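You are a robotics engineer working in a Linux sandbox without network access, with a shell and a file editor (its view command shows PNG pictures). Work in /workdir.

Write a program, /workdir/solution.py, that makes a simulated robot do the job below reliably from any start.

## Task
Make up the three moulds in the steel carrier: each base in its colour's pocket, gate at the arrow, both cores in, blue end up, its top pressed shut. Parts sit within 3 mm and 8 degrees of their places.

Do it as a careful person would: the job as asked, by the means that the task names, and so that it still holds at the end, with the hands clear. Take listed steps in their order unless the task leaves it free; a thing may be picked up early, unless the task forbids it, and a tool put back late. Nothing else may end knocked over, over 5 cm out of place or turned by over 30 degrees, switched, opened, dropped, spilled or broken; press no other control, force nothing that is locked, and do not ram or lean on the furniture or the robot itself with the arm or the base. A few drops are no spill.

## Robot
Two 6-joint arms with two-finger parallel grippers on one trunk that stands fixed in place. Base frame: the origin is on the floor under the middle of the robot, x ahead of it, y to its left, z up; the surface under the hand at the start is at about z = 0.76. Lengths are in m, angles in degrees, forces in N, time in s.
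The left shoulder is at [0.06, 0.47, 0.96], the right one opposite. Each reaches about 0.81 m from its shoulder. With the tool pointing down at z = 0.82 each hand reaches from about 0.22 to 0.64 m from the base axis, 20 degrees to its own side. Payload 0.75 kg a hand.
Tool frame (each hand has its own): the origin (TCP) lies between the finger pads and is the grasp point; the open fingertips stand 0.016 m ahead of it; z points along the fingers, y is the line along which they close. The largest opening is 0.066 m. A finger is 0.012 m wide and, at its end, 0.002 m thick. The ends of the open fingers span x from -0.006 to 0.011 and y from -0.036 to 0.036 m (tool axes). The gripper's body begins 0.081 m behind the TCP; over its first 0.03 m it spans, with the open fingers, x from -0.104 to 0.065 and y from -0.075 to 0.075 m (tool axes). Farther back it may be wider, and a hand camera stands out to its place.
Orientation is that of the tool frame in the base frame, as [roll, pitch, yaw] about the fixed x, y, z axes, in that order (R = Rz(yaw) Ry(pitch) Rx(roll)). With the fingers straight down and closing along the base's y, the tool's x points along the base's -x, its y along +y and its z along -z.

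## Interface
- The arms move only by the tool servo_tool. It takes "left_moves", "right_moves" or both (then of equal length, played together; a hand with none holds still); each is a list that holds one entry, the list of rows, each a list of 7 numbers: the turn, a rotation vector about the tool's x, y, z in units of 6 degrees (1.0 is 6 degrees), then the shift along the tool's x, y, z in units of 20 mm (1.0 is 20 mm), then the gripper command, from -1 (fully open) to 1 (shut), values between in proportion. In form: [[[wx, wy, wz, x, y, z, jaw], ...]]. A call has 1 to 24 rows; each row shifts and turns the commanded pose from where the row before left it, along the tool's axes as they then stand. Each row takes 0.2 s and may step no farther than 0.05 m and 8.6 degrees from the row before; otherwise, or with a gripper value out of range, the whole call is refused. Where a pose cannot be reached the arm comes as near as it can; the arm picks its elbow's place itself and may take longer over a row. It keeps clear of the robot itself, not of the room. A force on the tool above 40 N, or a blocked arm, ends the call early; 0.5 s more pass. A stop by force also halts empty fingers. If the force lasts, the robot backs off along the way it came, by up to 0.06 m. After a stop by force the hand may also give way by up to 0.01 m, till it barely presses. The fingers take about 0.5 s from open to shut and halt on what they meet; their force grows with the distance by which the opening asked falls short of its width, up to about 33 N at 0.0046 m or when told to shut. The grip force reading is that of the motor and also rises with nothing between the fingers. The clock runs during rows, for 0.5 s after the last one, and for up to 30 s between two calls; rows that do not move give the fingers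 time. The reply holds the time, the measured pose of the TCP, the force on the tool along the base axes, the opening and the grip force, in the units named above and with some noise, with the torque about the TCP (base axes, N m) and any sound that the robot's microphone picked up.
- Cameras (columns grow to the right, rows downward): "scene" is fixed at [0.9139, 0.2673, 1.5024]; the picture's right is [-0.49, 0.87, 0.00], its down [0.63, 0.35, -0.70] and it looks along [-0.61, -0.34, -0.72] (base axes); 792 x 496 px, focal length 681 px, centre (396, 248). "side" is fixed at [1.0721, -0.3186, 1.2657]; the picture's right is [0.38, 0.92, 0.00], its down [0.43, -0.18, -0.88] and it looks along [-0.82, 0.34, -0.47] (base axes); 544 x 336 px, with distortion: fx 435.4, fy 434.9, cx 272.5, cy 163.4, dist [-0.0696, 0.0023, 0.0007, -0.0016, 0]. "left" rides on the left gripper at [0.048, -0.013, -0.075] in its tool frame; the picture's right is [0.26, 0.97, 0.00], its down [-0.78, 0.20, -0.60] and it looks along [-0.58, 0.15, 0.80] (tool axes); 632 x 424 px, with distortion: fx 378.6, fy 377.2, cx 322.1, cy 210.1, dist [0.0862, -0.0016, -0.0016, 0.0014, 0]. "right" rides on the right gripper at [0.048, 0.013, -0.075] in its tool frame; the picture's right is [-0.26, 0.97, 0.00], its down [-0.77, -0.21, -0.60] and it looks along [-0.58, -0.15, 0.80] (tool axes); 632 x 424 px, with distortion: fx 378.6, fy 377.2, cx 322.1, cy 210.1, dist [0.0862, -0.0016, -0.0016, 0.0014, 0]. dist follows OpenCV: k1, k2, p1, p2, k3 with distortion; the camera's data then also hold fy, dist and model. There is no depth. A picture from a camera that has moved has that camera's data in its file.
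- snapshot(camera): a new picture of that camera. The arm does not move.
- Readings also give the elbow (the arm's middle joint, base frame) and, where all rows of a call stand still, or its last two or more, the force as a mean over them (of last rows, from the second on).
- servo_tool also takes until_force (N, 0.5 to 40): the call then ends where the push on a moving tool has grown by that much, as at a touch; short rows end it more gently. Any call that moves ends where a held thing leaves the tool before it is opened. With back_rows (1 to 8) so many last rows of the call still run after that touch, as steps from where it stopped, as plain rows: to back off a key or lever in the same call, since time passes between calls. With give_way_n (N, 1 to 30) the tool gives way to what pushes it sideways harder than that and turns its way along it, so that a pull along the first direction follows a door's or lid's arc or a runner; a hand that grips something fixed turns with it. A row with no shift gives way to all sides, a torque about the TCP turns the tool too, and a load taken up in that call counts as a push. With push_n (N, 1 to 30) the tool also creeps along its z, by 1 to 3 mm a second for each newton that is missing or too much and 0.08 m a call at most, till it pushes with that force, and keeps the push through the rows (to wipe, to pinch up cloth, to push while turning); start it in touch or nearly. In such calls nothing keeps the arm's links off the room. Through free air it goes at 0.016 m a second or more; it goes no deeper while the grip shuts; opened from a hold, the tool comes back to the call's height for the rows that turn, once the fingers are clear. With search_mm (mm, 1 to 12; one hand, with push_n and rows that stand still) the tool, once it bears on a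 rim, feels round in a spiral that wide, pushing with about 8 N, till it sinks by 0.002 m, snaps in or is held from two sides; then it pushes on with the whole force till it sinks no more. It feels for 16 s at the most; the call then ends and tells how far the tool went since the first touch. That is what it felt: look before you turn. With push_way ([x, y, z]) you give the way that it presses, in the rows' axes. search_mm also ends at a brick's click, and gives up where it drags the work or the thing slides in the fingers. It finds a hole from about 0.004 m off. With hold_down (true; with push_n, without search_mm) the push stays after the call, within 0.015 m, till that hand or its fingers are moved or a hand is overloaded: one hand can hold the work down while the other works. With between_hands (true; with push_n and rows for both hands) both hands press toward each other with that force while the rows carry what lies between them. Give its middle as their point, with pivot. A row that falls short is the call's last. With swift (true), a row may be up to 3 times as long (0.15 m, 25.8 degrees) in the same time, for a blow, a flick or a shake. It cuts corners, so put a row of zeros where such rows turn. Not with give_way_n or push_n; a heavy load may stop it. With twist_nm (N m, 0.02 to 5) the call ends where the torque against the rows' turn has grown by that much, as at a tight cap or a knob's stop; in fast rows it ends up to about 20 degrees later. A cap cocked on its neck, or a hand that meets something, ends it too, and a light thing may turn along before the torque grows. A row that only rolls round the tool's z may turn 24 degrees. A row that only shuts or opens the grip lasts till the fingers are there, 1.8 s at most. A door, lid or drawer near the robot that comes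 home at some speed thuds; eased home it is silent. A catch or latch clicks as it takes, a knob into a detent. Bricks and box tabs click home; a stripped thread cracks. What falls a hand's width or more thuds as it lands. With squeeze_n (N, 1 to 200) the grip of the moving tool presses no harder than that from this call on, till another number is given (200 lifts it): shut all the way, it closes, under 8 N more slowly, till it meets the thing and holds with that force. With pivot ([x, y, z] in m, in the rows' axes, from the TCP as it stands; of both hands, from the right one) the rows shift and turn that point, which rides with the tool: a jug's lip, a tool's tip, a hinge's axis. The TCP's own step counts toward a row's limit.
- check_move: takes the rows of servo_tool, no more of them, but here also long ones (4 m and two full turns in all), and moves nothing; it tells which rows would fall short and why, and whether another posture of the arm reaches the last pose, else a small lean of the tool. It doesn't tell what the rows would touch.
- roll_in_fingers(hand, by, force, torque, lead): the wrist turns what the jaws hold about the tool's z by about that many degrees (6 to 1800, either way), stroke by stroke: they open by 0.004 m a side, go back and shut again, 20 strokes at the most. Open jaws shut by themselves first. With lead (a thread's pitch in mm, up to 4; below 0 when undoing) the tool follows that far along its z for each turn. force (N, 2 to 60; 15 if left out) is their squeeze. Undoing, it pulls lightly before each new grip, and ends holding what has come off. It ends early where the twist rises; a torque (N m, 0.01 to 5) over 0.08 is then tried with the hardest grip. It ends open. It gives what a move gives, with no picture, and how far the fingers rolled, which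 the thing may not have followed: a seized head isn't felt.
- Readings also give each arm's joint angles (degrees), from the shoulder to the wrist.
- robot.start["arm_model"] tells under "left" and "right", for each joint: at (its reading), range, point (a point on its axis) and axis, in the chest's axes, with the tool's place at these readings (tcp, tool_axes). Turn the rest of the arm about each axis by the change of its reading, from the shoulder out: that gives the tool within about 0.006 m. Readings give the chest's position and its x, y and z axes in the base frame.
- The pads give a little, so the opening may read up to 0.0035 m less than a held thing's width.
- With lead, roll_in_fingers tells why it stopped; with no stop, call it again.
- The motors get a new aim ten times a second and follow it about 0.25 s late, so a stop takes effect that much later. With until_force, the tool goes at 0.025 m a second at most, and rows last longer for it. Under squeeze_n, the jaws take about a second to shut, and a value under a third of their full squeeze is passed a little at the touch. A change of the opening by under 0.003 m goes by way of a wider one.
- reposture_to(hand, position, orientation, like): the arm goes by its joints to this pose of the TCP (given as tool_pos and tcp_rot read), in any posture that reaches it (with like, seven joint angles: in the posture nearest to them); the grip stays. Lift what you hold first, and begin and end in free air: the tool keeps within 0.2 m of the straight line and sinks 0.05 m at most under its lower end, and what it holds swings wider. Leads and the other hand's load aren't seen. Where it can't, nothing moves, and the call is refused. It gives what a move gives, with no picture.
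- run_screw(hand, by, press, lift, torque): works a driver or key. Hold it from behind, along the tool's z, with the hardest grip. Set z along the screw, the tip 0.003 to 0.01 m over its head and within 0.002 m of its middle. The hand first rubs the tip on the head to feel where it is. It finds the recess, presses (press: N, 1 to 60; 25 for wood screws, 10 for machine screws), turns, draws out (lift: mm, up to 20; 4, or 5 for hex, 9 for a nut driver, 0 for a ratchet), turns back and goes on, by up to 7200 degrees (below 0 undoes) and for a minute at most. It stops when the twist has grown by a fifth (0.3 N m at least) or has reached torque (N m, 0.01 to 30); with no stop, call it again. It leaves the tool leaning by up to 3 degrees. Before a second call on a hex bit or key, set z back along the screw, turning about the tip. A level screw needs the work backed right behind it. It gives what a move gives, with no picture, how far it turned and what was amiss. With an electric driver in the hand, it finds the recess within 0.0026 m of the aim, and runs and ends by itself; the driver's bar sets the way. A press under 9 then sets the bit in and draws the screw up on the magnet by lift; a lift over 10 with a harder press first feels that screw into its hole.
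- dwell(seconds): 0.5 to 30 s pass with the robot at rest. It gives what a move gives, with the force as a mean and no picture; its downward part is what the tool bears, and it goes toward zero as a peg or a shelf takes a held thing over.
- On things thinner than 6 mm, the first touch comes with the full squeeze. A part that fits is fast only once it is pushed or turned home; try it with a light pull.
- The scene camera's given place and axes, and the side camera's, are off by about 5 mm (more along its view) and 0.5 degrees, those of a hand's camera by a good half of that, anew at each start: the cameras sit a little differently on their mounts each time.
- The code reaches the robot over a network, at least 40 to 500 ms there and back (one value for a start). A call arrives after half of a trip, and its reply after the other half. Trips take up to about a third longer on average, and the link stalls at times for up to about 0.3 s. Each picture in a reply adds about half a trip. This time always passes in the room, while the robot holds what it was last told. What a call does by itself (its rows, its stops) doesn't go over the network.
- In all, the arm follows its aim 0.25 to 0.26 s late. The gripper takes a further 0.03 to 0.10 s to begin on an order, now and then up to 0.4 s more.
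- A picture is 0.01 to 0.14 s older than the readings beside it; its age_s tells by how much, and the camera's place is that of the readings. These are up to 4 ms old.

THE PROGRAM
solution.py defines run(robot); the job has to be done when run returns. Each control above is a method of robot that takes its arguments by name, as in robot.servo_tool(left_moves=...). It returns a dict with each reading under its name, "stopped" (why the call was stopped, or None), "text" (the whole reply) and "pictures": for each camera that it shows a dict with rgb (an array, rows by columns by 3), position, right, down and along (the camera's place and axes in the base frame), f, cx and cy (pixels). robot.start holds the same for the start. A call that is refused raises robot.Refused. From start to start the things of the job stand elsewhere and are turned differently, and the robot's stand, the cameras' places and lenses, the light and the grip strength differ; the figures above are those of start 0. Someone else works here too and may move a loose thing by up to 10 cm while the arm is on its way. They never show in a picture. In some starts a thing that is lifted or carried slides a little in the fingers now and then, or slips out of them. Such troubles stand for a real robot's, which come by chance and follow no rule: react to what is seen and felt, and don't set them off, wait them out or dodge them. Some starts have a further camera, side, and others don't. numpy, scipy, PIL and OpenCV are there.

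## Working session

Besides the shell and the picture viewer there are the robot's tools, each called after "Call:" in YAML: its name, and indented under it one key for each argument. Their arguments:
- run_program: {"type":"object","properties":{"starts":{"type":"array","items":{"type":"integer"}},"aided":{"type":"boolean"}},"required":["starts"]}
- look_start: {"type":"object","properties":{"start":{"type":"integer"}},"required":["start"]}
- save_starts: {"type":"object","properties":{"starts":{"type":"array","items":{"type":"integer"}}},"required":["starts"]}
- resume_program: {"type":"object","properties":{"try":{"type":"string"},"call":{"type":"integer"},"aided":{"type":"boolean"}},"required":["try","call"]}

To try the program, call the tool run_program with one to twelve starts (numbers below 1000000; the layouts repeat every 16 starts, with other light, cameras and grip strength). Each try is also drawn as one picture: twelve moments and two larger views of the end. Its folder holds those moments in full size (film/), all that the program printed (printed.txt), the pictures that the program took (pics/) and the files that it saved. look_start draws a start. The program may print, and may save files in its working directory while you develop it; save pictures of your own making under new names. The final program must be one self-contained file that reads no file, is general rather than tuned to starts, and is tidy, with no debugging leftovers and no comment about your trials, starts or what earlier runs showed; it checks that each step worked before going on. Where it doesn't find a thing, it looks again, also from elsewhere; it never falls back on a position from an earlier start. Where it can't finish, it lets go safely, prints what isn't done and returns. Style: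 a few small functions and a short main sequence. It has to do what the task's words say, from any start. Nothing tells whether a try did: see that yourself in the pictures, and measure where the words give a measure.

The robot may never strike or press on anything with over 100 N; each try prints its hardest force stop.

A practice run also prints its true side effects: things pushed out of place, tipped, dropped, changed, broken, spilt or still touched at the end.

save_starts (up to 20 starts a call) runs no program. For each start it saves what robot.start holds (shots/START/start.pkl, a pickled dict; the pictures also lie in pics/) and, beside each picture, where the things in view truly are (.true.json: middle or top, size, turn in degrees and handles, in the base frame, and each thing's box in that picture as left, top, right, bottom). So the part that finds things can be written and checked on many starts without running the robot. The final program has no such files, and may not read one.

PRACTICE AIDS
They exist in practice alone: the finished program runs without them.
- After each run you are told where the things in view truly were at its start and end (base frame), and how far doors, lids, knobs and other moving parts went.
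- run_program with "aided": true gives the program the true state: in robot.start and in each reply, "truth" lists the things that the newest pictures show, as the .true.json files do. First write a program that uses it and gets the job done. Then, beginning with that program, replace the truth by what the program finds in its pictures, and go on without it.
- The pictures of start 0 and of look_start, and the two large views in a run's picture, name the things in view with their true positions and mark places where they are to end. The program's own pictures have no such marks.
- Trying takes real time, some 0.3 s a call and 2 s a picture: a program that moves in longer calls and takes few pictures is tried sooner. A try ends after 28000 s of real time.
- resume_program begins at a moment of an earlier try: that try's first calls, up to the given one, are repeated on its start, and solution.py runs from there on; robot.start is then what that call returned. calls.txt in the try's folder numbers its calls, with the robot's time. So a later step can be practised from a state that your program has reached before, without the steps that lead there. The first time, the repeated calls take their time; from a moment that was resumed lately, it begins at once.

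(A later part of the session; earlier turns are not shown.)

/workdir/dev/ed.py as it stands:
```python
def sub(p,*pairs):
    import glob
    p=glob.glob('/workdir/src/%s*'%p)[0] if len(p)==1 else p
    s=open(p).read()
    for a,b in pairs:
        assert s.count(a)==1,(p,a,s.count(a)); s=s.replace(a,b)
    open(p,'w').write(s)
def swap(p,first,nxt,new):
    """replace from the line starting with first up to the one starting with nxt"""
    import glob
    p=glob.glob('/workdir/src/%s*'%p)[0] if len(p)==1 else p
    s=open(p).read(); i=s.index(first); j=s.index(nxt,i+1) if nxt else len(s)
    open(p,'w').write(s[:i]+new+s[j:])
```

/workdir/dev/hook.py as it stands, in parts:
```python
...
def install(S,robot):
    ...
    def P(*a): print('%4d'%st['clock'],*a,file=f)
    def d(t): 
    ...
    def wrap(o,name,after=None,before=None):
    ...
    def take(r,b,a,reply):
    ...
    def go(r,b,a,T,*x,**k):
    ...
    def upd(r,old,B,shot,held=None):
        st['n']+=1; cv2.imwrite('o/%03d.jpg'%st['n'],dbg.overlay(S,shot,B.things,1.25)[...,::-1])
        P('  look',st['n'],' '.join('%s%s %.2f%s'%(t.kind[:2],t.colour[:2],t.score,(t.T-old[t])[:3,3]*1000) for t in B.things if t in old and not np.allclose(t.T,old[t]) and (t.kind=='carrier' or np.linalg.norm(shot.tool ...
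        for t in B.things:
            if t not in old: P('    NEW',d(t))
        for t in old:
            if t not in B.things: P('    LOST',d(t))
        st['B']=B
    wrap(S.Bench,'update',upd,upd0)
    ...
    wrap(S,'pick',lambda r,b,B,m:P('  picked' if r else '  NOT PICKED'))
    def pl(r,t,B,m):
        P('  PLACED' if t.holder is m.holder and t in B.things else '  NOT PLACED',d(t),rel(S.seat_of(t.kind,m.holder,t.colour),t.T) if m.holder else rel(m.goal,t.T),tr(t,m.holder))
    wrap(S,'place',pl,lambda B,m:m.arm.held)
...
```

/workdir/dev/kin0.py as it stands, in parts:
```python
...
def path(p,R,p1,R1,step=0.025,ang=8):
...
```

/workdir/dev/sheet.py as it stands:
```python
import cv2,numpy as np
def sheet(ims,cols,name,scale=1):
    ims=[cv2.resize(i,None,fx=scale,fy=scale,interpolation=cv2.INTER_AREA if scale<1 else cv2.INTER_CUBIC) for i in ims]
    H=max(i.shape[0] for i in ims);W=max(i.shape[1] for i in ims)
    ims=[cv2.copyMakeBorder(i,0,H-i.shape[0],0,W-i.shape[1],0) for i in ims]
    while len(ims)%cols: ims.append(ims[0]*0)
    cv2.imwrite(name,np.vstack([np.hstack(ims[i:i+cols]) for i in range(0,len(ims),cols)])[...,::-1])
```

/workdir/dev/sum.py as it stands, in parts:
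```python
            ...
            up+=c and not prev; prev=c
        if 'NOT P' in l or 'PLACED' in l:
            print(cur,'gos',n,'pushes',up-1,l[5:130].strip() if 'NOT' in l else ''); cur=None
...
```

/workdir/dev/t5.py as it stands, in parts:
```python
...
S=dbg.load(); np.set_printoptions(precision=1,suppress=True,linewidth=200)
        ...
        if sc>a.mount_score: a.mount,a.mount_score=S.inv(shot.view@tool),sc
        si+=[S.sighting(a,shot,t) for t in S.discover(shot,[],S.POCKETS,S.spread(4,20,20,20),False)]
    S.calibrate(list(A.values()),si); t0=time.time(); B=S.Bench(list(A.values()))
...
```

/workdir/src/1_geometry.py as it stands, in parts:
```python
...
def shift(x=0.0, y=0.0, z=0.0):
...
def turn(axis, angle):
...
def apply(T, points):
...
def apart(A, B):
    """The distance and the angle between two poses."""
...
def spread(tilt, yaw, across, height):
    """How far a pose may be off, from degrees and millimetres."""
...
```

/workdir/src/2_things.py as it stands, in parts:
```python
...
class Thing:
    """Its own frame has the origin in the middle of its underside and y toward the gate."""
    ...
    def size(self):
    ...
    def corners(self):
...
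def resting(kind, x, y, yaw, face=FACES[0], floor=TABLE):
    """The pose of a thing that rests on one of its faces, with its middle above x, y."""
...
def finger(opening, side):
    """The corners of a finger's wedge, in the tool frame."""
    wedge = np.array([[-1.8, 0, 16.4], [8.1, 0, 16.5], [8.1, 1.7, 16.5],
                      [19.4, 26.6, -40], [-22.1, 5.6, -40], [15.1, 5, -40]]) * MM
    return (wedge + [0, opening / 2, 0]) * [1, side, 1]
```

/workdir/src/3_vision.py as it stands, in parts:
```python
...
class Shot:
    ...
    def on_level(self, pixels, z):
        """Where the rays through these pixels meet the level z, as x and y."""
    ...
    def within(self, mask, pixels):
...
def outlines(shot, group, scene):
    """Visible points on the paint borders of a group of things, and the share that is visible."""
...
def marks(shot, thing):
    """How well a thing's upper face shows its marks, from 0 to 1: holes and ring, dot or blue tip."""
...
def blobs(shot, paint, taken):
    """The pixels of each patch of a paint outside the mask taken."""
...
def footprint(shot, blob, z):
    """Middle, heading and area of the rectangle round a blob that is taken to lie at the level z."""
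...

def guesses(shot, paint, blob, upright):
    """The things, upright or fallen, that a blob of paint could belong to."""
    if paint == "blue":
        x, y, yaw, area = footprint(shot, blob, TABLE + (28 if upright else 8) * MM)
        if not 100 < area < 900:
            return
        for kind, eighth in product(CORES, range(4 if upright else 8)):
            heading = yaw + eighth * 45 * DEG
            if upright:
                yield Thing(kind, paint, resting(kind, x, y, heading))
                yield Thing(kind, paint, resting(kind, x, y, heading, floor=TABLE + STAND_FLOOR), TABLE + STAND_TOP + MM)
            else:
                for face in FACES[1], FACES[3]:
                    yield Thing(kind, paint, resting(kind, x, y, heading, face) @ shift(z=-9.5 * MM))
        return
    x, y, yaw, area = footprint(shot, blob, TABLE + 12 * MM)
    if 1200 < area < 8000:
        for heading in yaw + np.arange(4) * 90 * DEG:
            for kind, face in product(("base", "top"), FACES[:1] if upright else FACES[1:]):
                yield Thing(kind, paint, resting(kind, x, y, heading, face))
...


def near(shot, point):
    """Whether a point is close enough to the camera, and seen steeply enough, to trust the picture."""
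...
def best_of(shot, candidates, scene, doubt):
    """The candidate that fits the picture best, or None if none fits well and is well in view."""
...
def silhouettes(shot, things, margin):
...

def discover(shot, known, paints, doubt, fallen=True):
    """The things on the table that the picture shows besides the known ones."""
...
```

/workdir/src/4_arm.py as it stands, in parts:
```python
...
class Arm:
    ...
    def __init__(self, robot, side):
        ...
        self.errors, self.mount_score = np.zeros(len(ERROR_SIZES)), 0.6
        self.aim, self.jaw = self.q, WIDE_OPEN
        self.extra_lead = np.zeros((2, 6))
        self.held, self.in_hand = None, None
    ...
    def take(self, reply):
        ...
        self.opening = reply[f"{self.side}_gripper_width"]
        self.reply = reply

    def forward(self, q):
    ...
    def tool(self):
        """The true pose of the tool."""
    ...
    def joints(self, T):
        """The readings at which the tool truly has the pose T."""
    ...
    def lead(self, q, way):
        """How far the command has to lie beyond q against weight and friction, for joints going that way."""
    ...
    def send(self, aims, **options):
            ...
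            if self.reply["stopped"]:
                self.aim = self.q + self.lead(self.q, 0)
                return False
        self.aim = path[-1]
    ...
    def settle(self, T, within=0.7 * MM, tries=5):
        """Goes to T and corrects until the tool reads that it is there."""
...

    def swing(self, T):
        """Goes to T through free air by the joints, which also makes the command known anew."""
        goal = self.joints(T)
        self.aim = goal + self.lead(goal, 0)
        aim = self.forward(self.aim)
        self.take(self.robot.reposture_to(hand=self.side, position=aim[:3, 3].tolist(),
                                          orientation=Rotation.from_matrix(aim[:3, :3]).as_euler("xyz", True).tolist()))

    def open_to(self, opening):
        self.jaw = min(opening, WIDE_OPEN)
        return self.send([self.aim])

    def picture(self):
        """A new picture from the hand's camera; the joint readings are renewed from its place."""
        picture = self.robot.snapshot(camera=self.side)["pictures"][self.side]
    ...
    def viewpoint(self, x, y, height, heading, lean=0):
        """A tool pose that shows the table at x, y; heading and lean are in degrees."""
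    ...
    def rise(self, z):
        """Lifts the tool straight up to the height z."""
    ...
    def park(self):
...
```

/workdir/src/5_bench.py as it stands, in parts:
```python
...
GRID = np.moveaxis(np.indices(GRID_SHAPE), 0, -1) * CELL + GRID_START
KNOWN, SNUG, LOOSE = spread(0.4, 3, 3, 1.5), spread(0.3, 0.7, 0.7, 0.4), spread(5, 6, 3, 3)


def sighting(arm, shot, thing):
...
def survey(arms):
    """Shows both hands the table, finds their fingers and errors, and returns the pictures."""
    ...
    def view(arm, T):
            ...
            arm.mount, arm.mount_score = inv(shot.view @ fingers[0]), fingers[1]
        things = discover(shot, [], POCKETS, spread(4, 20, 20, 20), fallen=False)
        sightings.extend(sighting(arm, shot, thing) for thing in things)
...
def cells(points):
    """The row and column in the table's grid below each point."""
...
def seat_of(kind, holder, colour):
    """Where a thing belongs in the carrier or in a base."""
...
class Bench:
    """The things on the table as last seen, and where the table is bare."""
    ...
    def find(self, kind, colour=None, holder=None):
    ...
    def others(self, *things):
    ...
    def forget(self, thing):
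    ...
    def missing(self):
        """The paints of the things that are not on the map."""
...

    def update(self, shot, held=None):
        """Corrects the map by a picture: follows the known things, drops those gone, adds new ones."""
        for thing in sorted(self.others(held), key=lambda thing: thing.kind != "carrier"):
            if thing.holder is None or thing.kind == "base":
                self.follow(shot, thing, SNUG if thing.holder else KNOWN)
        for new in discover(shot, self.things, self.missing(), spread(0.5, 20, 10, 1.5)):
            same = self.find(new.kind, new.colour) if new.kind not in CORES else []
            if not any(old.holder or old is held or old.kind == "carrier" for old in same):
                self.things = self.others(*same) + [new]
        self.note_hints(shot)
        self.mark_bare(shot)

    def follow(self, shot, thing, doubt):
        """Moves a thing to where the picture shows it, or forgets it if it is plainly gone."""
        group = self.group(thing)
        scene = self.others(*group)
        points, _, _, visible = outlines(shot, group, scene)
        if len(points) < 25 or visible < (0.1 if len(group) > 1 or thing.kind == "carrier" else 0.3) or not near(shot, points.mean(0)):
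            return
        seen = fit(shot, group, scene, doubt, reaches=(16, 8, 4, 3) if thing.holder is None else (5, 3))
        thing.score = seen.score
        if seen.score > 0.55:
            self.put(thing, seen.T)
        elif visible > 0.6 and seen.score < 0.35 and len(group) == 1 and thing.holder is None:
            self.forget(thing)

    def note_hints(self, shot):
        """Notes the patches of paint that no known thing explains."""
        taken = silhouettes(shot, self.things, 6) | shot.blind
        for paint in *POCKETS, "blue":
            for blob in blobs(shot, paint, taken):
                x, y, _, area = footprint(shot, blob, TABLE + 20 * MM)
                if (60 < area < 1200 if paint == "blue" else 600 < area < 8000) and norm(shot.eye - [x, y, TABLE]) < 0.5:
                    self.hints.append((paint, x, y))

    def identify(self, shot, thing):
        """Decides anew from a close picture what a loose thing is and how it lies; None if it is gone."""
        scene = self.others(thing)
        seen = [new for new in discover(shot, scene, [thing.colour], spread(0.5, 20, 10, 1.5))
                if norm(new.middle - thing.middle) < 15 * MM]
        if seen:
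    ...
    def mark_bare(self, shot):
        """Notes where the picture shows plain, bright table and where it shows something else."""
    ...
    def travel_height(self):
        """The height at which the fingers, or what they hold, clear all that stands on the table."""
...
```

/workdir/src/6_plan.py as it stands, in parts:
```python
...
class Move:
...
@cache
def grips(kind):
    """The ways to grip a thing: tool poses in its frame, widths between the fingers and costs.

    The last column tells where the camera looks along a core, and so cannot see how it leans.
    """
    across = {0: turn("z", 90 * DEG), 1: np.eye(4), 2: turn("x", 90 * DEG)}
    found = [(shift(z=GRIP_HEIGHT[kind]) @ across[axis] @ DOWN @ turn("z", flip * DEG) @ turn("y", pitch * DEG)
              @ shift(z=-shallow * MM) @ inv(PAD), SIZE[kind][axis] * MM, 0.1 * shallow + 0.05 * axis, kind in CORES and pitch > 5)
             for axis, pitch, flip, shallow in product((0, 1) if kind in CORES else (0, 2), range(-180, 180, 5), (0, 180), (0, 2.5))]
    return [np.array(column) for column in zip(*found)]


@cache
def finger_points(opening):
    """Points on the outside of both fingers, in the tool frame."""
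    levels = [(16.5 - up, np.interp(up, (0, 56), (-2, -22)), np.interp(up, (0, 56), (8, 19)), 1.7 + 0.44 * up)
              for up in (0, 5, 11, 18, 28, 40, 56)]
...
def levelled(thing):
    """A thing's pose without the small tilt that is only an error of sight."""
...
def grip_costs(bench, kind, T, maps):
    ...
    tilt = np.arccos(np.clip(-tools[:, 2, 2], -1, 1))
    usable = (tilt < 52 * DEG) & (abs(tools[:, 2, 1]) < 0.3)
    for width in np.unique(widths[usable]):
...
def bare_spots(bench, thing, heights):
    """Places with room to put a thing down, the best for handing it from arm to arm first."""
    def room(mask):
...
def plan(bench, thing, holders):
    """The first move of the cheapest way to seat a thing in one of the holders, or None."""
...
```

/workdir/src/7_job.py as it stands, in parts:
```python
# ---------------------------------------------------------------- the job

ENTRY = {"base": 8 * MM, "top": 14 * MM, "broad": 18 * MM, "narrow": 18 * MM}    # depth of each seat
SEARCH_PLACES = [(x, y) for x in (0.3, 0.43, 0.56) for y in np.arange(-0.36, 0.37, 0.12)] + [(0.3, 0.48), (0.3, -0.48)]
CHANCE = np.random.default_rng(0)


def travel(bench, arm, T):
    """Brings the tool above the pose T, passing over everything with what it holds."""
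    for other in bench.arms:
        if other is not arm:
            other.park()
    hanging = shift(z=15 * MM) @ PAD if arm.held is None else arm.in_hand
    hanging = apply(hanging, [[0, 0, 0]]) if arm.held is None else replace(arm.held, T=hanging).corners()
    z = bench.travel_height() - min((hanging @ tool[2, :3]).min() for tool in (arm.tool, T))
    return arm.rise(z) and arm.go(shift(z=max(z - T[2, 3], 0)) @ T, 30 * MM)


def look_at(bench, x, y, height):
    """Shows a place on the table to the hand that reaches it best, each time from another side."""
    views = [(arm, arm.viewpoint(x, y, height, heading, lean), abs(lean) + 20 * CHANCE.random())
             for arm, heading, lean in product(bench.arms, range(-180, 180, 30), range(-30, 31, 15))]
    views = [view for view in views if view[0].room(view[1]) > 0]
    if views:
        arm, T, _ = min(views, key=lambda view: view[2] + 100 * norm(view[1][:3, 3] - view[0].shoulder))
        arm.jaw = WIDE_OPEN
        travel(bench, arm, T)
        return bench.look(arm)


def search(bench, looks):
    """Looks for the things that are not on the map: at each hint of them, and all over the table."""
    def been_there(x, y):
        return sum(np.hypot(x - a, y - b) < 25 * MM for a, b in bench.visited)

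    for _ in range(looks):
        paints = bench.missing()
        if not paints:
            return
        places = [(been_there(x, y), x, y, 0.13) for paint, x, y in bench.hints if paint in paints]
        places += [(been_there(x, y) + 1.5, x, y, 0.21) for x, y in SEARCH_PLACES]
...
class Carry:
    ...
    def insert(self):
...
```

```bash
cd /workdir; cut -c1-260 runs/010_start9/log.txt | grep -v "^$" | head -60; python3 -c "
import sys;sys.path.insert(0,'dev')
from sheet import sheet;import cv2
sheet([cv2.imread('runs/010_start9/%s.png'%n)[:260,:,::-1] for n in('before','after')],1,'v/z.png',1.7)"
```

```text
 873     go l z103.2 err [-0.6  0.7 -1.1] 0.5 F [-5.9  4.   0.7] w66.1 
 873 before [('pink mould top', [0.446, 0.234, 0.802], 0, [0.792, 0.812]), ('brown mould top', [0.454, 0.16, 0.803], 0, [0.793, 0.813]), ('purple mould top', [0.463, 0.087, 0.803], 0, [0.793, 0.813])]
 876     go l z103.2 err [-1.4  0.4 -0.8] 0.2 F [-6.5  4.1 -1.6] w0.3 
 876   look 1 cast 0.69[-1.6 -0.1  0.4] babr 0.85[-1.5 -0.   0.5] brbl 0.98[-1.3  0.1  0.4] nabl 0.82[-1.3 -0.   0.9] tobr 0.96[-0.9  0.2  0.5]
 877     go l z73.0 err [ 0.9  0.1  0.5] 0.3 F [ 2.2 -1.1  2.5] w0.3 
 879     go l z66.0 err [ 1.3 -0.   2.7] 0.5 F [ 0.4 -1.2  8.1] w0.3 contact
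 880     go l z63.0 err [ 1.2  0.1  4.6] 0.6 F [  1.5   2.3  16.7] w0.3 contact
 881     go l z60.0 err [ 1.5 -0.3  7.8] 0.6 F [-7.3  7.1 11.7] w0.3 contact
 883     go l z57.0 err [ 1.7 -0.5 10.8] 0.9 F [-3.7  5.  19.3] w0.3 contact
 884     go l z53.0 err [ 2.  -0.6 14.7] 1.0 F [-5.2  6.6 25.5] w0.3 contact
 885     go l z66.0 err [-0.   0.1  2. ] 0.3 F [-5.5  4.4  2.3] w0.3 contact
 885 0.0662
right_finger_force: 0.1
right_joint angles: [33.7, -17.1, 0.0, 123.0, -2.5, 72.0, 31.1]
right_elbow: [0.034, -0.4879, 1.2639]
left joints allow a turn about the tool's z of: [210.0, -130.0]
chest position: [-0.0001, -0.0, 0.9599]
chest axes: [[1.0, 0.0, 0.0], [0.0, 1.0, 0.0], [0.0, 0.0, 1.0]]
 887     go l z99.0 err [-1.6  1.6 -1.8] 0.5 F [-0.6  0.5 -4.8] w0.3 
 889     go l z104.9 err [-0.6  1.8  0.1] 0.2 F [-8.5  8.9 -1.5] w0.3 
 889   look 2 cast 0.70[ 0.6 -0.7 -1.7] bapu 0.95[-0.1 -0.6 -0.5] nabl 0.94[ 0.  -0.6 -0.3] brbl 0.78[-0.  -0.4 -0.6] topu 0.99[ 0.2 -0.3 -0.5]
 890     go l z73.8 err [-0.2 -1.1 -1.5] 0.1 F [ 2.1 -1.2  3.3] w0.3 
 891     go l z66.8 err [ 0.  -1.4  1. ] 0.3 F [ 4.8 -5.9 12.7] w0.3 contact
 893     go l z63.8 err [ 0.1 -1.6  3.9] 0.4 F [ 1.3 -2.3 12.5] w0.3 contact
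 894     go l z60.8 err [ 0.5 -1.8  6.9] 0.5 F [-0.3 -0.3 14.3] w0.3 contact
 895     go l z57.8 err [ 1.1 -2.   9.9] 0.8 F [ 1.  -1.3 17.9] w0.3 contact
 897     go l z53.8 err [ 1.5 -2.  13.8] 1.0 F [-1.4  0.  20.8] w0.3 contact
 898     go l z66.8 err [ 1.  -0.8  1.1] 0.4 F [-6.2  4.8  0.3] w0.3 contact
 898 0.0662
right_finger_force: 0.1
right_joint angles: [33.7, -17.1, 0.0, 123.0, -2.5, 72.1, 31.1]
right_elbow: [0.034, -0.4879, 1.2639]
left joints allow a turn about the tool's z of: [210.0, -130.0]
chest position: [-0.0001, -0.0, 0.9599]
chest axes: [[1.0, 0.0, 0.0], [0.0, 1.0, 0.0], [0.0, 0.0, 1.0]]
 900     go l z99.8 err [ 1.4  0.8 -0.7] 0.2 F [-1.1  0.4 -4. ] w0.3 
 902     go l z104.9 err [-0.1  1.5 -0.7] 0.2 F [ 7.2 -3.5 -0.7] w0.3 
 902   look 3 bapi 0.92[-1.   0.4  1.4] nabl 0.85[-1.   0.6  1.4] brbl 0.67[-1.   0.3  1.4] topi 0.99[-1.1  0.4  1.4]
 903     go l z70.2 err [ 1.2 -0.1  0.2] 0.3 F [ 1.1 -0.5  3.2] w0.3 
 905     go l z63.2 err [ 0.5  0.1  3.9] 0.4 F [  0.6   1.5  11.5] w0.3 contact
 906     go l z60.2 err [ 0.7 -0.1  6.7] 0.5 F [-3.3  2.  17.2] w0.3 contact
 907     go l z57.2 err [ 0.8 -0.4  9.6] 0.7 F [-3.9  3.7 22. ] w0.3 contact
 909     go l z54.2 err [ 1.1 -0.5 12.7] 0.8 F [-6.4  4.2 26.3] w0.3 contact
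 911     go l z50.2 err [ 1.4 -0.9 16.6] 0.9 F [-8.7  5.3 31.9] w0.3 contact
 912     go l z63.2 err [ 0.9 -0.8  4.3] 0.2 F [-8.3  3.9  1.8] w0.3 contact
 912 ight_finger_force: 0.0
right_joint angles: [33.7, -17.2, 0.0, 123.0, -2.5, 72.1, 31.1]
right_elbow: [0.0338, -0.4894, 1.2645]
left joints allow a turn about the tool's z of: [200.0, -140.0]
chest position: [-0.0, -0.0002, 0.9598]
chest axes: [[1.0, 0.0, 0.0001], [0.0, 1.0, 0.0], [-0.0001, 0.0, 1.0]]
 913     go l z96.2 err [ 1.   0.9  1.3] 0.1 F [ 0.1  0.6 -4. ] w0.3 
 916     go l z104.8 err [-1.2  0.  -2.8] 0.4 F [ 6.9 -5.  -1.5] w65.8 
 916 after [('pink mould top', [0.446, 0.232, 0.802], 0, [0.792, 0.812]), ('brown mould top', [0.455, 0.159, 0.802], 0, [0.792, 0.812]), ('purple mould top', [0.465, 0.086, 0.802], 0, [0.792, 0.812])]
```

View /workdir/v/z.png

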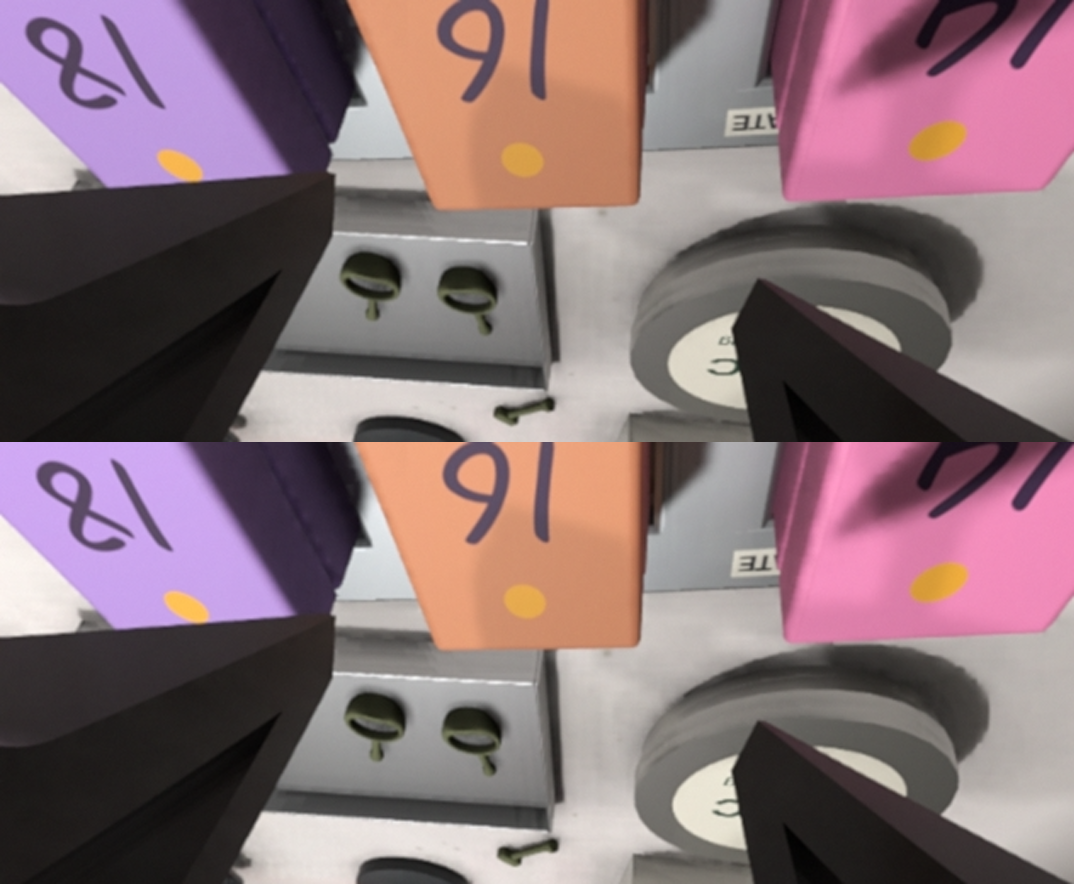

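```bash
cd /workdir; python3 - <<'E'
import sys;sys.path.insert(0,'dev')
from ed import *
swap('3','def guesses','def near','''def guesses(shot, paint, blob, upright, floor):
    """The things, upright or fallen, that a blob of paint could belong to if it rests on that floor."""
    if paint == "blue":
        x, y, yaw, area = footprint(shot, blob, floor + (28 if upright else 8) * MM)
        if not 100 < area < 900:
            return
        for kind, eighth in product(CORES, range(4 if upright else 8)):
            heading = yaw + eighth * 45 * DEG
            if upright:
                yield Thing(kind, paint, resting(kind, x, y, heading, floor=floor))
                yield Thing(kind, paint, resting(kind, x, y, heading, floor=floor + STAND_FLOOR), floor + STAND_TOP + MM)
            else:
                for face in FACES[1], FACES[3]:
                    yield Thing(kind, paint, resting(kind, x, y, heading, face, floor) @ shift(z=-9.5 * MM))
        return
    x, y, yaw, area = footprint(shot, blob, floor + 12 * MM)
    if 1200 < area < 8000:
        for heading in yaw + np.arange(4) * 90 * DEG:
            for kind, face in product(("base", "top"), FACES[:1] if upright else FACES[1:]):
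                yield Thing(kind, paint, resting(kind, x, y, heading, face, floor))
            if upright and floor == TABLE:
                pocket = shift(*footprint(shot, blob, TABLE + 6 * MM)[:2], TABLE) @ turn("z", heading)
                yield Thing("carrier", "steel", pocket @ shift(-POCKETS[paint], 4 * MM))


''')
swap('3','def discover',None,'''def discover(shot, known, paints, doubt, stances=(True, False), floors=(TABLE,)):
    """The things that the picture shows besides the known ones, upright (True) or fallen (False)."""
    found, rim = [], cv2.dilate(np.uint8(shot.blind), np.ones((5, 5))) > 0
    for upright, paint in product(stances, paints):
        for blob in blobs(shot, paint, silhouettes(shot, known + found, 3) | shot.blind):
            x, y = shot.on_level(blob, TABLE).mean(0)
            whole = not shot.within(rim, blob).any() or (upright and paint != "blue")
            if whole and near(shot, [x, y, TABLE]) and shot.within(silhouettes(shot, found, 3), blob).mean() < 0.5:
                options = [thing for floor in floors for thing in guesses(shot, paint, blob, upright, floor)]
                thing = best_of(shot, options, known + found, doubt)
                found += [thing] if thing else []
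    return found

''')
sub('4',("""        self.aim, self.jaw = self.q, WIDE_OPEN
""","""        self.aim, self.aim_known, self.jaw = self.q, False, WIDE_OPEN
"""),
("""                self.aim = self.q + self.lead(self.q, 0)
""","""                self.aim, self.aim_known = self.q + self.lead(self.q, 0), False
"""))
swap('4','    def swing','    def open_to','''    def swing(self, T):
        """Goes to T through free air by the joints, which also makes the command known anew."""
        goal = self.joints(T)
        goal += self.lead(goal, 0)
        aim = self.forward(goal)
        try:
            self.take(self.robot.reposture_to(hand=self.side, position=aim[:3, 3].tolist(),
                                              orientation=Rotation.from_matrix(aim[:3, :3]).as_euler("xyz", True).tolist()))
        except self.robot.Refused:
            return self.go(T)
        self.aim, self.aim_known = goal, not self.reply["stopped"]
        return self.aim_known

''')
sub('5',("spread(4, 20, 20, 20), fallen=False)","spread(4, 20, 20, 20), stances=[True])"),
("KNOWN, SNUG, LOOSE = spread(0.4, 3, 3, 1.5), spread(0.3, 0.7, 0.7, 0.4), spread(5, 6, 3, 3)",
"""KNOWN, SNUG, LOOSE = spread(0.4, 3, 3, 1.5), spread(0.3, 0.7, 0.7, 0.4), spread(5, 6, 3, 3)
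FLAT, ASKEW = spread(0.5, 20, 10, 1.5), spread(12, 20, 10, 5)
FLOORS = TABLE + np.array([0, 10, 20, 32, 48]) * MM       # what a dropped thing may come to rest on"""))
swap('5','    def update','    def note_hints','''    def update(self, shot, held=None):
        """Corrects the map by a picture: follows the known things, drops those gone, adds new ones."""
        for kind in SIZE:
            for thing in self.find(kind):
                if thing is not held and thing in self.things:
                    self.follow(shot, thing)
        for kind, colour, holder in self.free_seats():
            if len(self.find(kind, colour)) < (3 if kind in CORES else 1):
                self.add(self.seated(shot, kind, colour, holder, 0.75))
        for new in discover(shot, self.things, self.missing(), FLAT):
            self.add(new)
        self.note_hints(shot)
        self.mark_bare(shot)

    def add(self, new):
        """Puts a thing on the map. If there is only one like it, it has left its old place."""
        same = self.find(new.kind, new.colour) if new and new.kind not in CORES else []
        if new and not any(old.holder or len(self.group(old)) > 1 or old is arm.held for old in same for arm in self.arms):
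            self.things = self.others(*same) + [new]

    def follow(self, shot, thing):
        """Moves a thing to where the picture shows it, or forgets it if it is plainly gone."""
        group = self.group(thing)
        scene = self.others(*group)
        points, _, _, visible = outlines(shot, group, scene)
        single = len(group) == 1 and thing.kind != "carrier"
        if len(points) < 25 or visible < (0.3 if single else 0.1) or not near(shot, points.mean(0)):
            return
        seen = fit(shot, group, scene, SNUG, reaches=(6, 3)) if thing.holder else fit(shot, group, scene, KNOWN)
        thing.score = seen.score
        if seen.score > 0.55:
            self.put(thing, seen.T)
        elif single and seen.score < 0.35 and visible > (0.4 if thing.holder else 0.6):
            self.forget(thing)

    def free_seats(self):
        """The seats that are ready for a thing, as its kind and colour and the holder."""
        seats = [("base", colour, carrier) for carrier in self.find("carrier") for colour in POCKETS
                 if not self.find("base", colour, carrier)]
        for base in (base for base in self.find("base") if base.holder and not self.find("top", holder=base)):
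            seats += [(kind, "blue", base) for kind in CORES if not self.find(kind, holder=base)] or [("top", base.colour, base)]
        return seats

    def seated(self, shot, kind, colour, holder, least):
        """The thing in this seat if the picture shows it there, with a score above least."""
        thing = Thing(kind, colour, seat_of(kind, holder, colour), holder=holder)
        seen = fit(shot, [thing], self.things, SNUG, reaches=(5, 3, 3))
        shown = outlines(shot, [seen], self.things)[3] > 0.3 and near(shot, seen.middle) and marks(shot, seen) > 0.3
        if shown and seen.score > least and np.all(np.less(apart(seen.T, thing.T), (2.8 * MM, 5 * DEG))):
            return seen

''')
sub('5',("[thing.colour], spread(0.5, 20, 10, 1.5))","[thing.colour], FLAT)"))
swap('6','@cache\ndef grips','@cache\ndef finger_points','''@cache
def grips(kind):
    """The ways to grip a thing: tool poses in its frame, widths between the fingers and costs.

    The last column tells where the camera looks along a core, and so cannot see how it leans.
    """
    across = {0: shift(z=GRIP_HEIGHT[kind]) @ turn("z", 90 * DEG), 1: shift(z=GRIP_HEIGHT[kind]),
              2: shift(z=SIZE[kind][2] / 2 * MM) @ turn("x", 90 * DEG)}
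    axes = [axis for axis in across if SIZE[kind][axis] * MM + PLAY < WIDE_OPEN]
    found = [(across[axis] @ DOWN @ turn("z", flip * DEG) @ turn("y", pitch * DEG) @ shift(z=-shallow * MM) @ inv(PAD),
              SIZE[kind][axis] * MM, 0.1 * shallow + 0.05 * axis, kind in CORES and pitch > 5)
             for axis, pitch, flip, shallow in product(axes, range(-180, 180, 5), (0, 180), (0, 2.5))]
    return [np.array(column) for column in zip(*found)]


''')
sub('6',("(abs(tools[:, 2, 1]) < 0.3)","(abs(tools[:, 2, 1]) < 0.5)"))
open('src/7_job.py','w').write('''# ---------------------------------------------------------------- the job

ENTRY = {"base": 8 * MM, "top": 14 * MM, "broad": 18 * MM, "narrow": 18 * MM}    # depth of each seat
PRESS_FORCE = 24
SEARCH_PLACES = [(x, y) for x in (0.3, 0.43, 0.56) for y in np.arange(-0.36, 0.37, 0.12)] + [(0.3, 0.48), (0.3, -0.48)]
CHANCE = np.random.default_rng(0)


def travel(bench, arm, T):
    """Brings the tool above the pose T, passing over everything with what it holds."""
    for other in bench.arms:
        if other is not arm:
            other.park()
    hanging = replace(arm.held, T=arm.in_hand).corners() if arm.held else apply(PAD, [[0, 0, 15 * MM]])
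    z = bench.travel_height() - min((hanging @ tool[2, :3]).min() for tool in (arm.tool, T))
    return (arm.rise(z) and (arm.aim_known or arm.swing(shift(z=15 * MM) @ arm.tool))
            and arm.go(shift(z=max(z - T[2, 3], 0)) @ T, 30 * MM))


def look_at(bench, x, y, height):
    """Shows a place on the table to the hand that reaches it best, each time from another side."""
    views = [(arm, arm.viewpoint(x, y, height, heading, lean), abs(lean) + 20 * CHANCE.random())
             for arm, heading, lean in product(bench.arms, range(-180, 180, 30), range(-30, 31, 15))]
    views = [view for view in views if view[0].room(view[1]) > 0]
    if views:
        arm, T, _ = min(views, key=lambda view: view[2] + 100 * norm(view[1][:3, 3] - view[0].shoulder))
        arm.jaw = WIDE_OPEN
        travel(bench, arm, T)
        return bench.look(arm)


def search(bench, looks):
    """Looks for the things that are not on the map: at each hint of them, and all over the table."""
    def been_there(x, y):
        return sum(np.hypot(x - a, y - b) < 25 * MM for a, b in bench.visited)

    for _ in range(looks):
        paints = bench.missing()
        if not paints:
            return
        places = [(been_there(x, y), x, y, 0.13) for paint, x, y in bench.hints if paint in paints]
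        places += [(been_there(x, y) + 1.5, x, y, 0.21) for x, y in SEARCH_PLACES]
        _, x, y, height = min(places, key=lambda place: place[0] + np.hypot(place[1] - 0.42, place[2]))
        bench.visited.append((x, y))
        shot = look_at(bench, x, y, height)
        if shot and been_there(x, y) > 1:
            for new in discover(shot, bench.things, bench.missing(), ASKEW, floors=FLOORS):
                bench.add(new)


def pick(bench, move):
    """Looks closely at the thing and, if it is as planned, grips it. Tells whether it is held."""
    arm, planned = move.arm, levelled(move.thing)
    arm.jaw = WIDE_OPEN
    travel(bench, arm, shift(z=55 * MM) @ planned @ move.grip @ shift(move.thing.size[1] / 2))
    thing = bench.identify(bench.look(arm), move.thing)
    if thing is None or thing.kind != move.thing.kind or np.any(np.greater(apart(thing.T, planned), (10 * MM, 12 * DEG))):
        return False
    arm.jaw = min(move.width + PLAY, WIDE_OPEN)
    depth = thing.corners()[:, 2].max() - (levelled(thing) @ move.grip @ PAD)[2, 3] + 6 * MM
    arm.go(shift(z=depth + 6 * MM) @ levelled(thing) @ move.grip)
    bench.look(arm)
    target = levelled(thing) @ move.grip
    if thing in bench.things and thing.score > 0.55:
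        arm.settle(shift(z=depth + 3 * MM) @ target, 2 * MM)
        if arm.lower(target) < 3 * MM:
            arm.settle(target, 1.2 * MM, 4)
            arm.open_to(0)
            if -5 * MM < arm.opening - move.width < 2 * MM:
                arm.held, arm.in_hand, thing.seen_from = thing, inv(arm.tool) @ levelled(thing), Thing.seen_from
                return True
            arm.open_to(move.width + PLAY)
    bench.failed.append(target)
    arm.rise(arm.tool[2, 3] + 30 * MM)
    return False


class Carry:
    """A held thing on its way to its goal, which moves with the holder's place on the map."""

    def __init__(self, bench, move):
        self.bench, self.arm, self.thing, self.width = bench, move.arm, move.arm.held, move.width
        self.head_for(move.goal, move.holder)

    def head_for(self, goal, holder=None):
        self.holder, self.relative = holder, inv(holder.T) @ goal if holder else goal

    @property
    def goal(self):
        return self.holder.T @ self.relative if self.holder else self.relative

    @property
    def miss(self):
        """The turn and shift, in the base's axes, by which the thing is off its goal."""
        now, goal = self.arm.tool @ self.arm.in_hand, self.goal
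        return np.r_[log(now @ inv(goal))[:3], (now - goal)[:3, 3]]

    @property
    def held(self):
        return self.arm.opening > self.width - 6 * MM

    def target(self, above):
        return shift(z=above) @ self.goal @ inv(self.arm.in_hand)

    def look(self):
        """Renews all poses by a picture; tells whether the thing is still held and can reach its goal."""
        if self.held:
            self.bench.look(self.arm)
        return self.held and self.arm.room(self.target(0)) > -3 * DEG and self.holder in (None, *self.bench.things)

    def line_up(self, above):
        """Brings the thing over its goal until a picture shows it there."""
        for _ in range(4):
            self.arm.go(self.target(above))
            self.arm.settle(self.target(above), 0.6 * MM, 4)
            if not self.look():
                return False
            if norm(self.miss[3:5]) < 0.8 * MM and norm(self.miss[:3]) < 1.2 * DEG:
                break
        return True

    def insert(self):
        """Tries until the thing has sunk to the bottom of its seat; tells whether it has."""
        entry = ENTRY[self.thing.kind]
        for _ in range(8):
            if not self.line_up(entry + 3 * MM):
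                break
            for _ in range(3):
                self.arm.lower(self.target(-3 * MM))
                if self.held and self.look() and self.miss[5] < 2 * MM:
                    return True
                if self.miss[5] > entry - 2 * MM:
                    break
        self.bench.failed.append(self.target(0))
        return False

    def set_down(self):
        """Stands the thing on its goal if that is still clear, else on another bare spot."""
        def clear(T):
            below = cells(replace(self.thing, T=T).corners())
            return self.arm.room(T @ inv(self.arm.in_hand)) > -DEG and not heights[below].any() and self.bench.bare[below].all()

        heights = self.bench.heights(self.thing, 2 * MM)
        if self.holder or not clear(self.goal):
            face = max(FACES, key=lambda face: face[2, :3] @ self.goal[2, :3])
            spots = (resting(self.thing.kind, x, y, yaw * DEG, face) for (x, y, _), yaw
                     in product(bare_spots(self.bench, self.thing, heights), range(0, 360, 30)))
            self.head_for(next(filter(clear, spots), self.goal))
            travel(self.bench, self.arm, self.target(30 * MM))
        if self.held:
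            self.bench.look(self.arm)
            self.arm.go(self.target(5 * MM))
            self.arm.lower(self.target(-3 * MM))

    def release(self):
        arm = self.arm
        self.bench.put(self.thing, arm.tool @ arm.in_hand)
        arm.held = None
        arm.open_to(self.width + PLAY)
        arm.go(shift(z=30 * MM) @ arm.tool, 10 * MM)
        arm.jaw = WIDE_OPEN
        arm.go(shift(z=15 * MM) @ arm.tool @ shift(self.thing.size[1] / 2))


def place(bench, move):
    """Carries the held thing to its goal, lets it go there and checks how it sits."""
    carry = Carry(bench, move)
    arm, thing = carry.arm, carry.thing
    arm.go(shift(z=30 * MM) @ arm.tool, 10 * MM)
    arrived = carry.look() and travel(bench, arm, carry.target(30 * MM)) and carry.look()
    home = arrived and move.holder and carry.insert()
    if not home and carry.held:
        carry.set_down()
    dropped = not carry.held
    carry.release()
    if dropped or home:
        bench.forget(thing)
    shot = bench.look(arm)
    if home and not bench.find(thing.kind, thing.colour, move.holder):
        bench.add(bench.seated(shot, thing.kind, thing.colour, move.holder, 0.55))


def press(bench, top):
    """Presses a top home with the shut fingertips, and checks that it has come down on its base."""
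    touches = [(abs(pitch) + 30 * np.exp(-room / (6 * DEG)), arm, T)
               for arm, heading, pitch in product(bench.arms, range(0, 360, 30), range(-30, 31, 5))
               for T in [shift(0, -5 * MM, top.size[2]) @ turn("z", heading * DEG) @ DOWN @ turn("y", pitch * DEG) @ inv(TIP)]
               if (room := arm.room(levelled(top) @ T)) > 0]
    _, arm, touch = min(touches, key=lambda option: option[0])
    arm.jaw = 0
    travel(bench, arm, shift(z=30 * MM) @ levelled(top) @ touch)
    bench.look(arm)
    if top in bench.things:
        home = seat_of("top", top.holder, top.colour) @ touch
        arm.settle(shift(z=5 * MM) @ home, 2 * MM)
        for beyond in range(6, 27, 4):
            if not arm.go(shift(z=-beyond * MM) @ home, 4 * MM, free=False) or arm.force[2] > PRESS_FORCE:
                top.shut = arm.tool[2, 3] - home[2, 3] < 2 * MM
                break
        arm.go(shift(z=30 * MM) @ home, 10 * MM)
    arm.open_to(WIDE_OPEN)


def next_move(bench):
    """The cheapest move of those that are next in turn: bases, then cores, then tops."""
    for kinds in ["base"], CORES, ["top"]:
        moves = []
        for thing in bench.things:
            holders = [holder for kind, colour, holder in bench.free_seats() if (kind, colour) == (thing.kind, thing.colour)]
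            if thing.kind in kinds and holders and not thing.holder:
                moves += filter(None, [plan(bench, thing, holders)])
        if moves:
            return min(moves, key=lambda move: move.cost)


def unfinished(bench):
    """What is still to be done, in words."""
    left = []
    for colour in POCKETS:
        base = next((base for base in bench.find("base", colour) if base.holder), None)
        left += [f"{colour} base not in its pocket"] * (base is None)
        left += [f"no {kind} core in the {colour} base" for kind in CORES if not (base and bench.find(kind, holder=base))]
        left += [f"{colour} top not pressed shut"] * (not any(top.shut for top in bench.find("top", colour)))
    return left


def work(bench):
    """Does one step of the job; tells whether there was one that could be done."""
    search(bench, 8)
    tops = [top for top in bench.find("top") if top.holder and not top.shut]
    if tops:
        press(bench, tops[0])
        return True
    move = next_move(bench)
    if move and pick(bench, move):
        place(bench, move)
    return move is not None


def run(robot):
    arms = [Arm(robot, "left"), Arm(robot, "right")]
    bench = Bench(arms)
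    for arm, picture in survey(arms):
        bench.update(arm.shot(picture, WIDE_OPEN))
    idle = 0
    for _ in range(ROUNDS):
        idle = 0 if work(bench) else idle + 1
        if idle > 3 or not unfinished(bench):
            break
    for arm in arms:
        arm.park()
    print("Not done: " + "; ".join(unfinished(bench)) if unfinished(bench) else "All three moulds are made up.")


ROUNDS = 45
''')
sub('4',("""in the tool frame

""","""in the tool frame
TIP = shift(3 * MM, 0, 16.5 * MM)

"""),
("""        self.reply = reply
""","""        self.force, self.reply = reply[f"{self.side}_wrist_force"], reply
"""),
("""    def swing(""",'''    def lower(self, T):
        """Sinks to T in short steps, each a gentle push at most; returns how far above T it stays."""
        for _ in range(10):
            before = self.tool[2, 3] - T[2, 3]
            self.go(shift(z=max(before - 6 * MM, 0)) @ T, 5 * MM, free=False)
            if before < 6 * MM or self.tool[2, 3] - T[2, 3] > before - 1.5 * MM:
                break
        return self.tool[2, 3] - T[2, 3]

    def swing('''))
sub('dev/hook.py',("""    def pl(r,t,B,m):
""","""    wrap(S,'press',lambda r,b,B,t:P('  PRESS',t.colour,t.shut,'' if t in B.things else 'gone'))
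    wrap(S.Carry,'set_down',None,lambda c:P('  NOTE set_down instead') if c.holder else None)
    def pl(r,t,B,m):
        if m.holder: t=(B.find(t.kind,t.colour,m.holder) or [t])[0]
"""),("""            if t not in B.things: P('    LOST',d(t))""","""            if t not in B.things: P('    LOST',d(t))
        if os.path.exists('/workdir/dev/KEEP') and held is None: pickle.dump((shot.picture,S.inv(shot.view),shot.tool),open('o/shot%03d.pkl'%st['n'],'wb'))"""))
sub('dev/t5.py',("S.spread(4,20,20,20),False)","S.spread(4,20,20,20),[True])"))
sub('dev/sum.py',("if 'NOT P' in l or 'PLACED' in l:","if cur and ('NOT P' in l or 'PLACED' in l):"))
E
python3 dev/t5.py 'runs/009*'
cat > solution.py <<'E'
import sys;sys.path.insert(0,'/workdir/dev')
import hook
def run(robot): hook.run(robot)
E
du -sh runs/009_start0 runs; df -h /workdir | tail -1
```

```text
0 36 14 [] cpu 4.7 | narrow broad 0 0.46 [-17.2   6.9 -13.3] 1 90 | narrow narrow 0 0.81 [ 2.2 11.1 -6.1] 3 0 plan 0.1 ('base', 'left', np.float64(1.78))
4 34 11 ['purple', 'blue'] cpu 3.7 plan 0.0 ('base', 'left', np.float64(1.76))
9 36 12 ['blue'] cpu 4.9 plan 0.0 ('base', 'left', np.float64(1.76))
88M	runs/009_start0
564M	runs
/dev/vda        252G  2.1G   80G   3% /
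```

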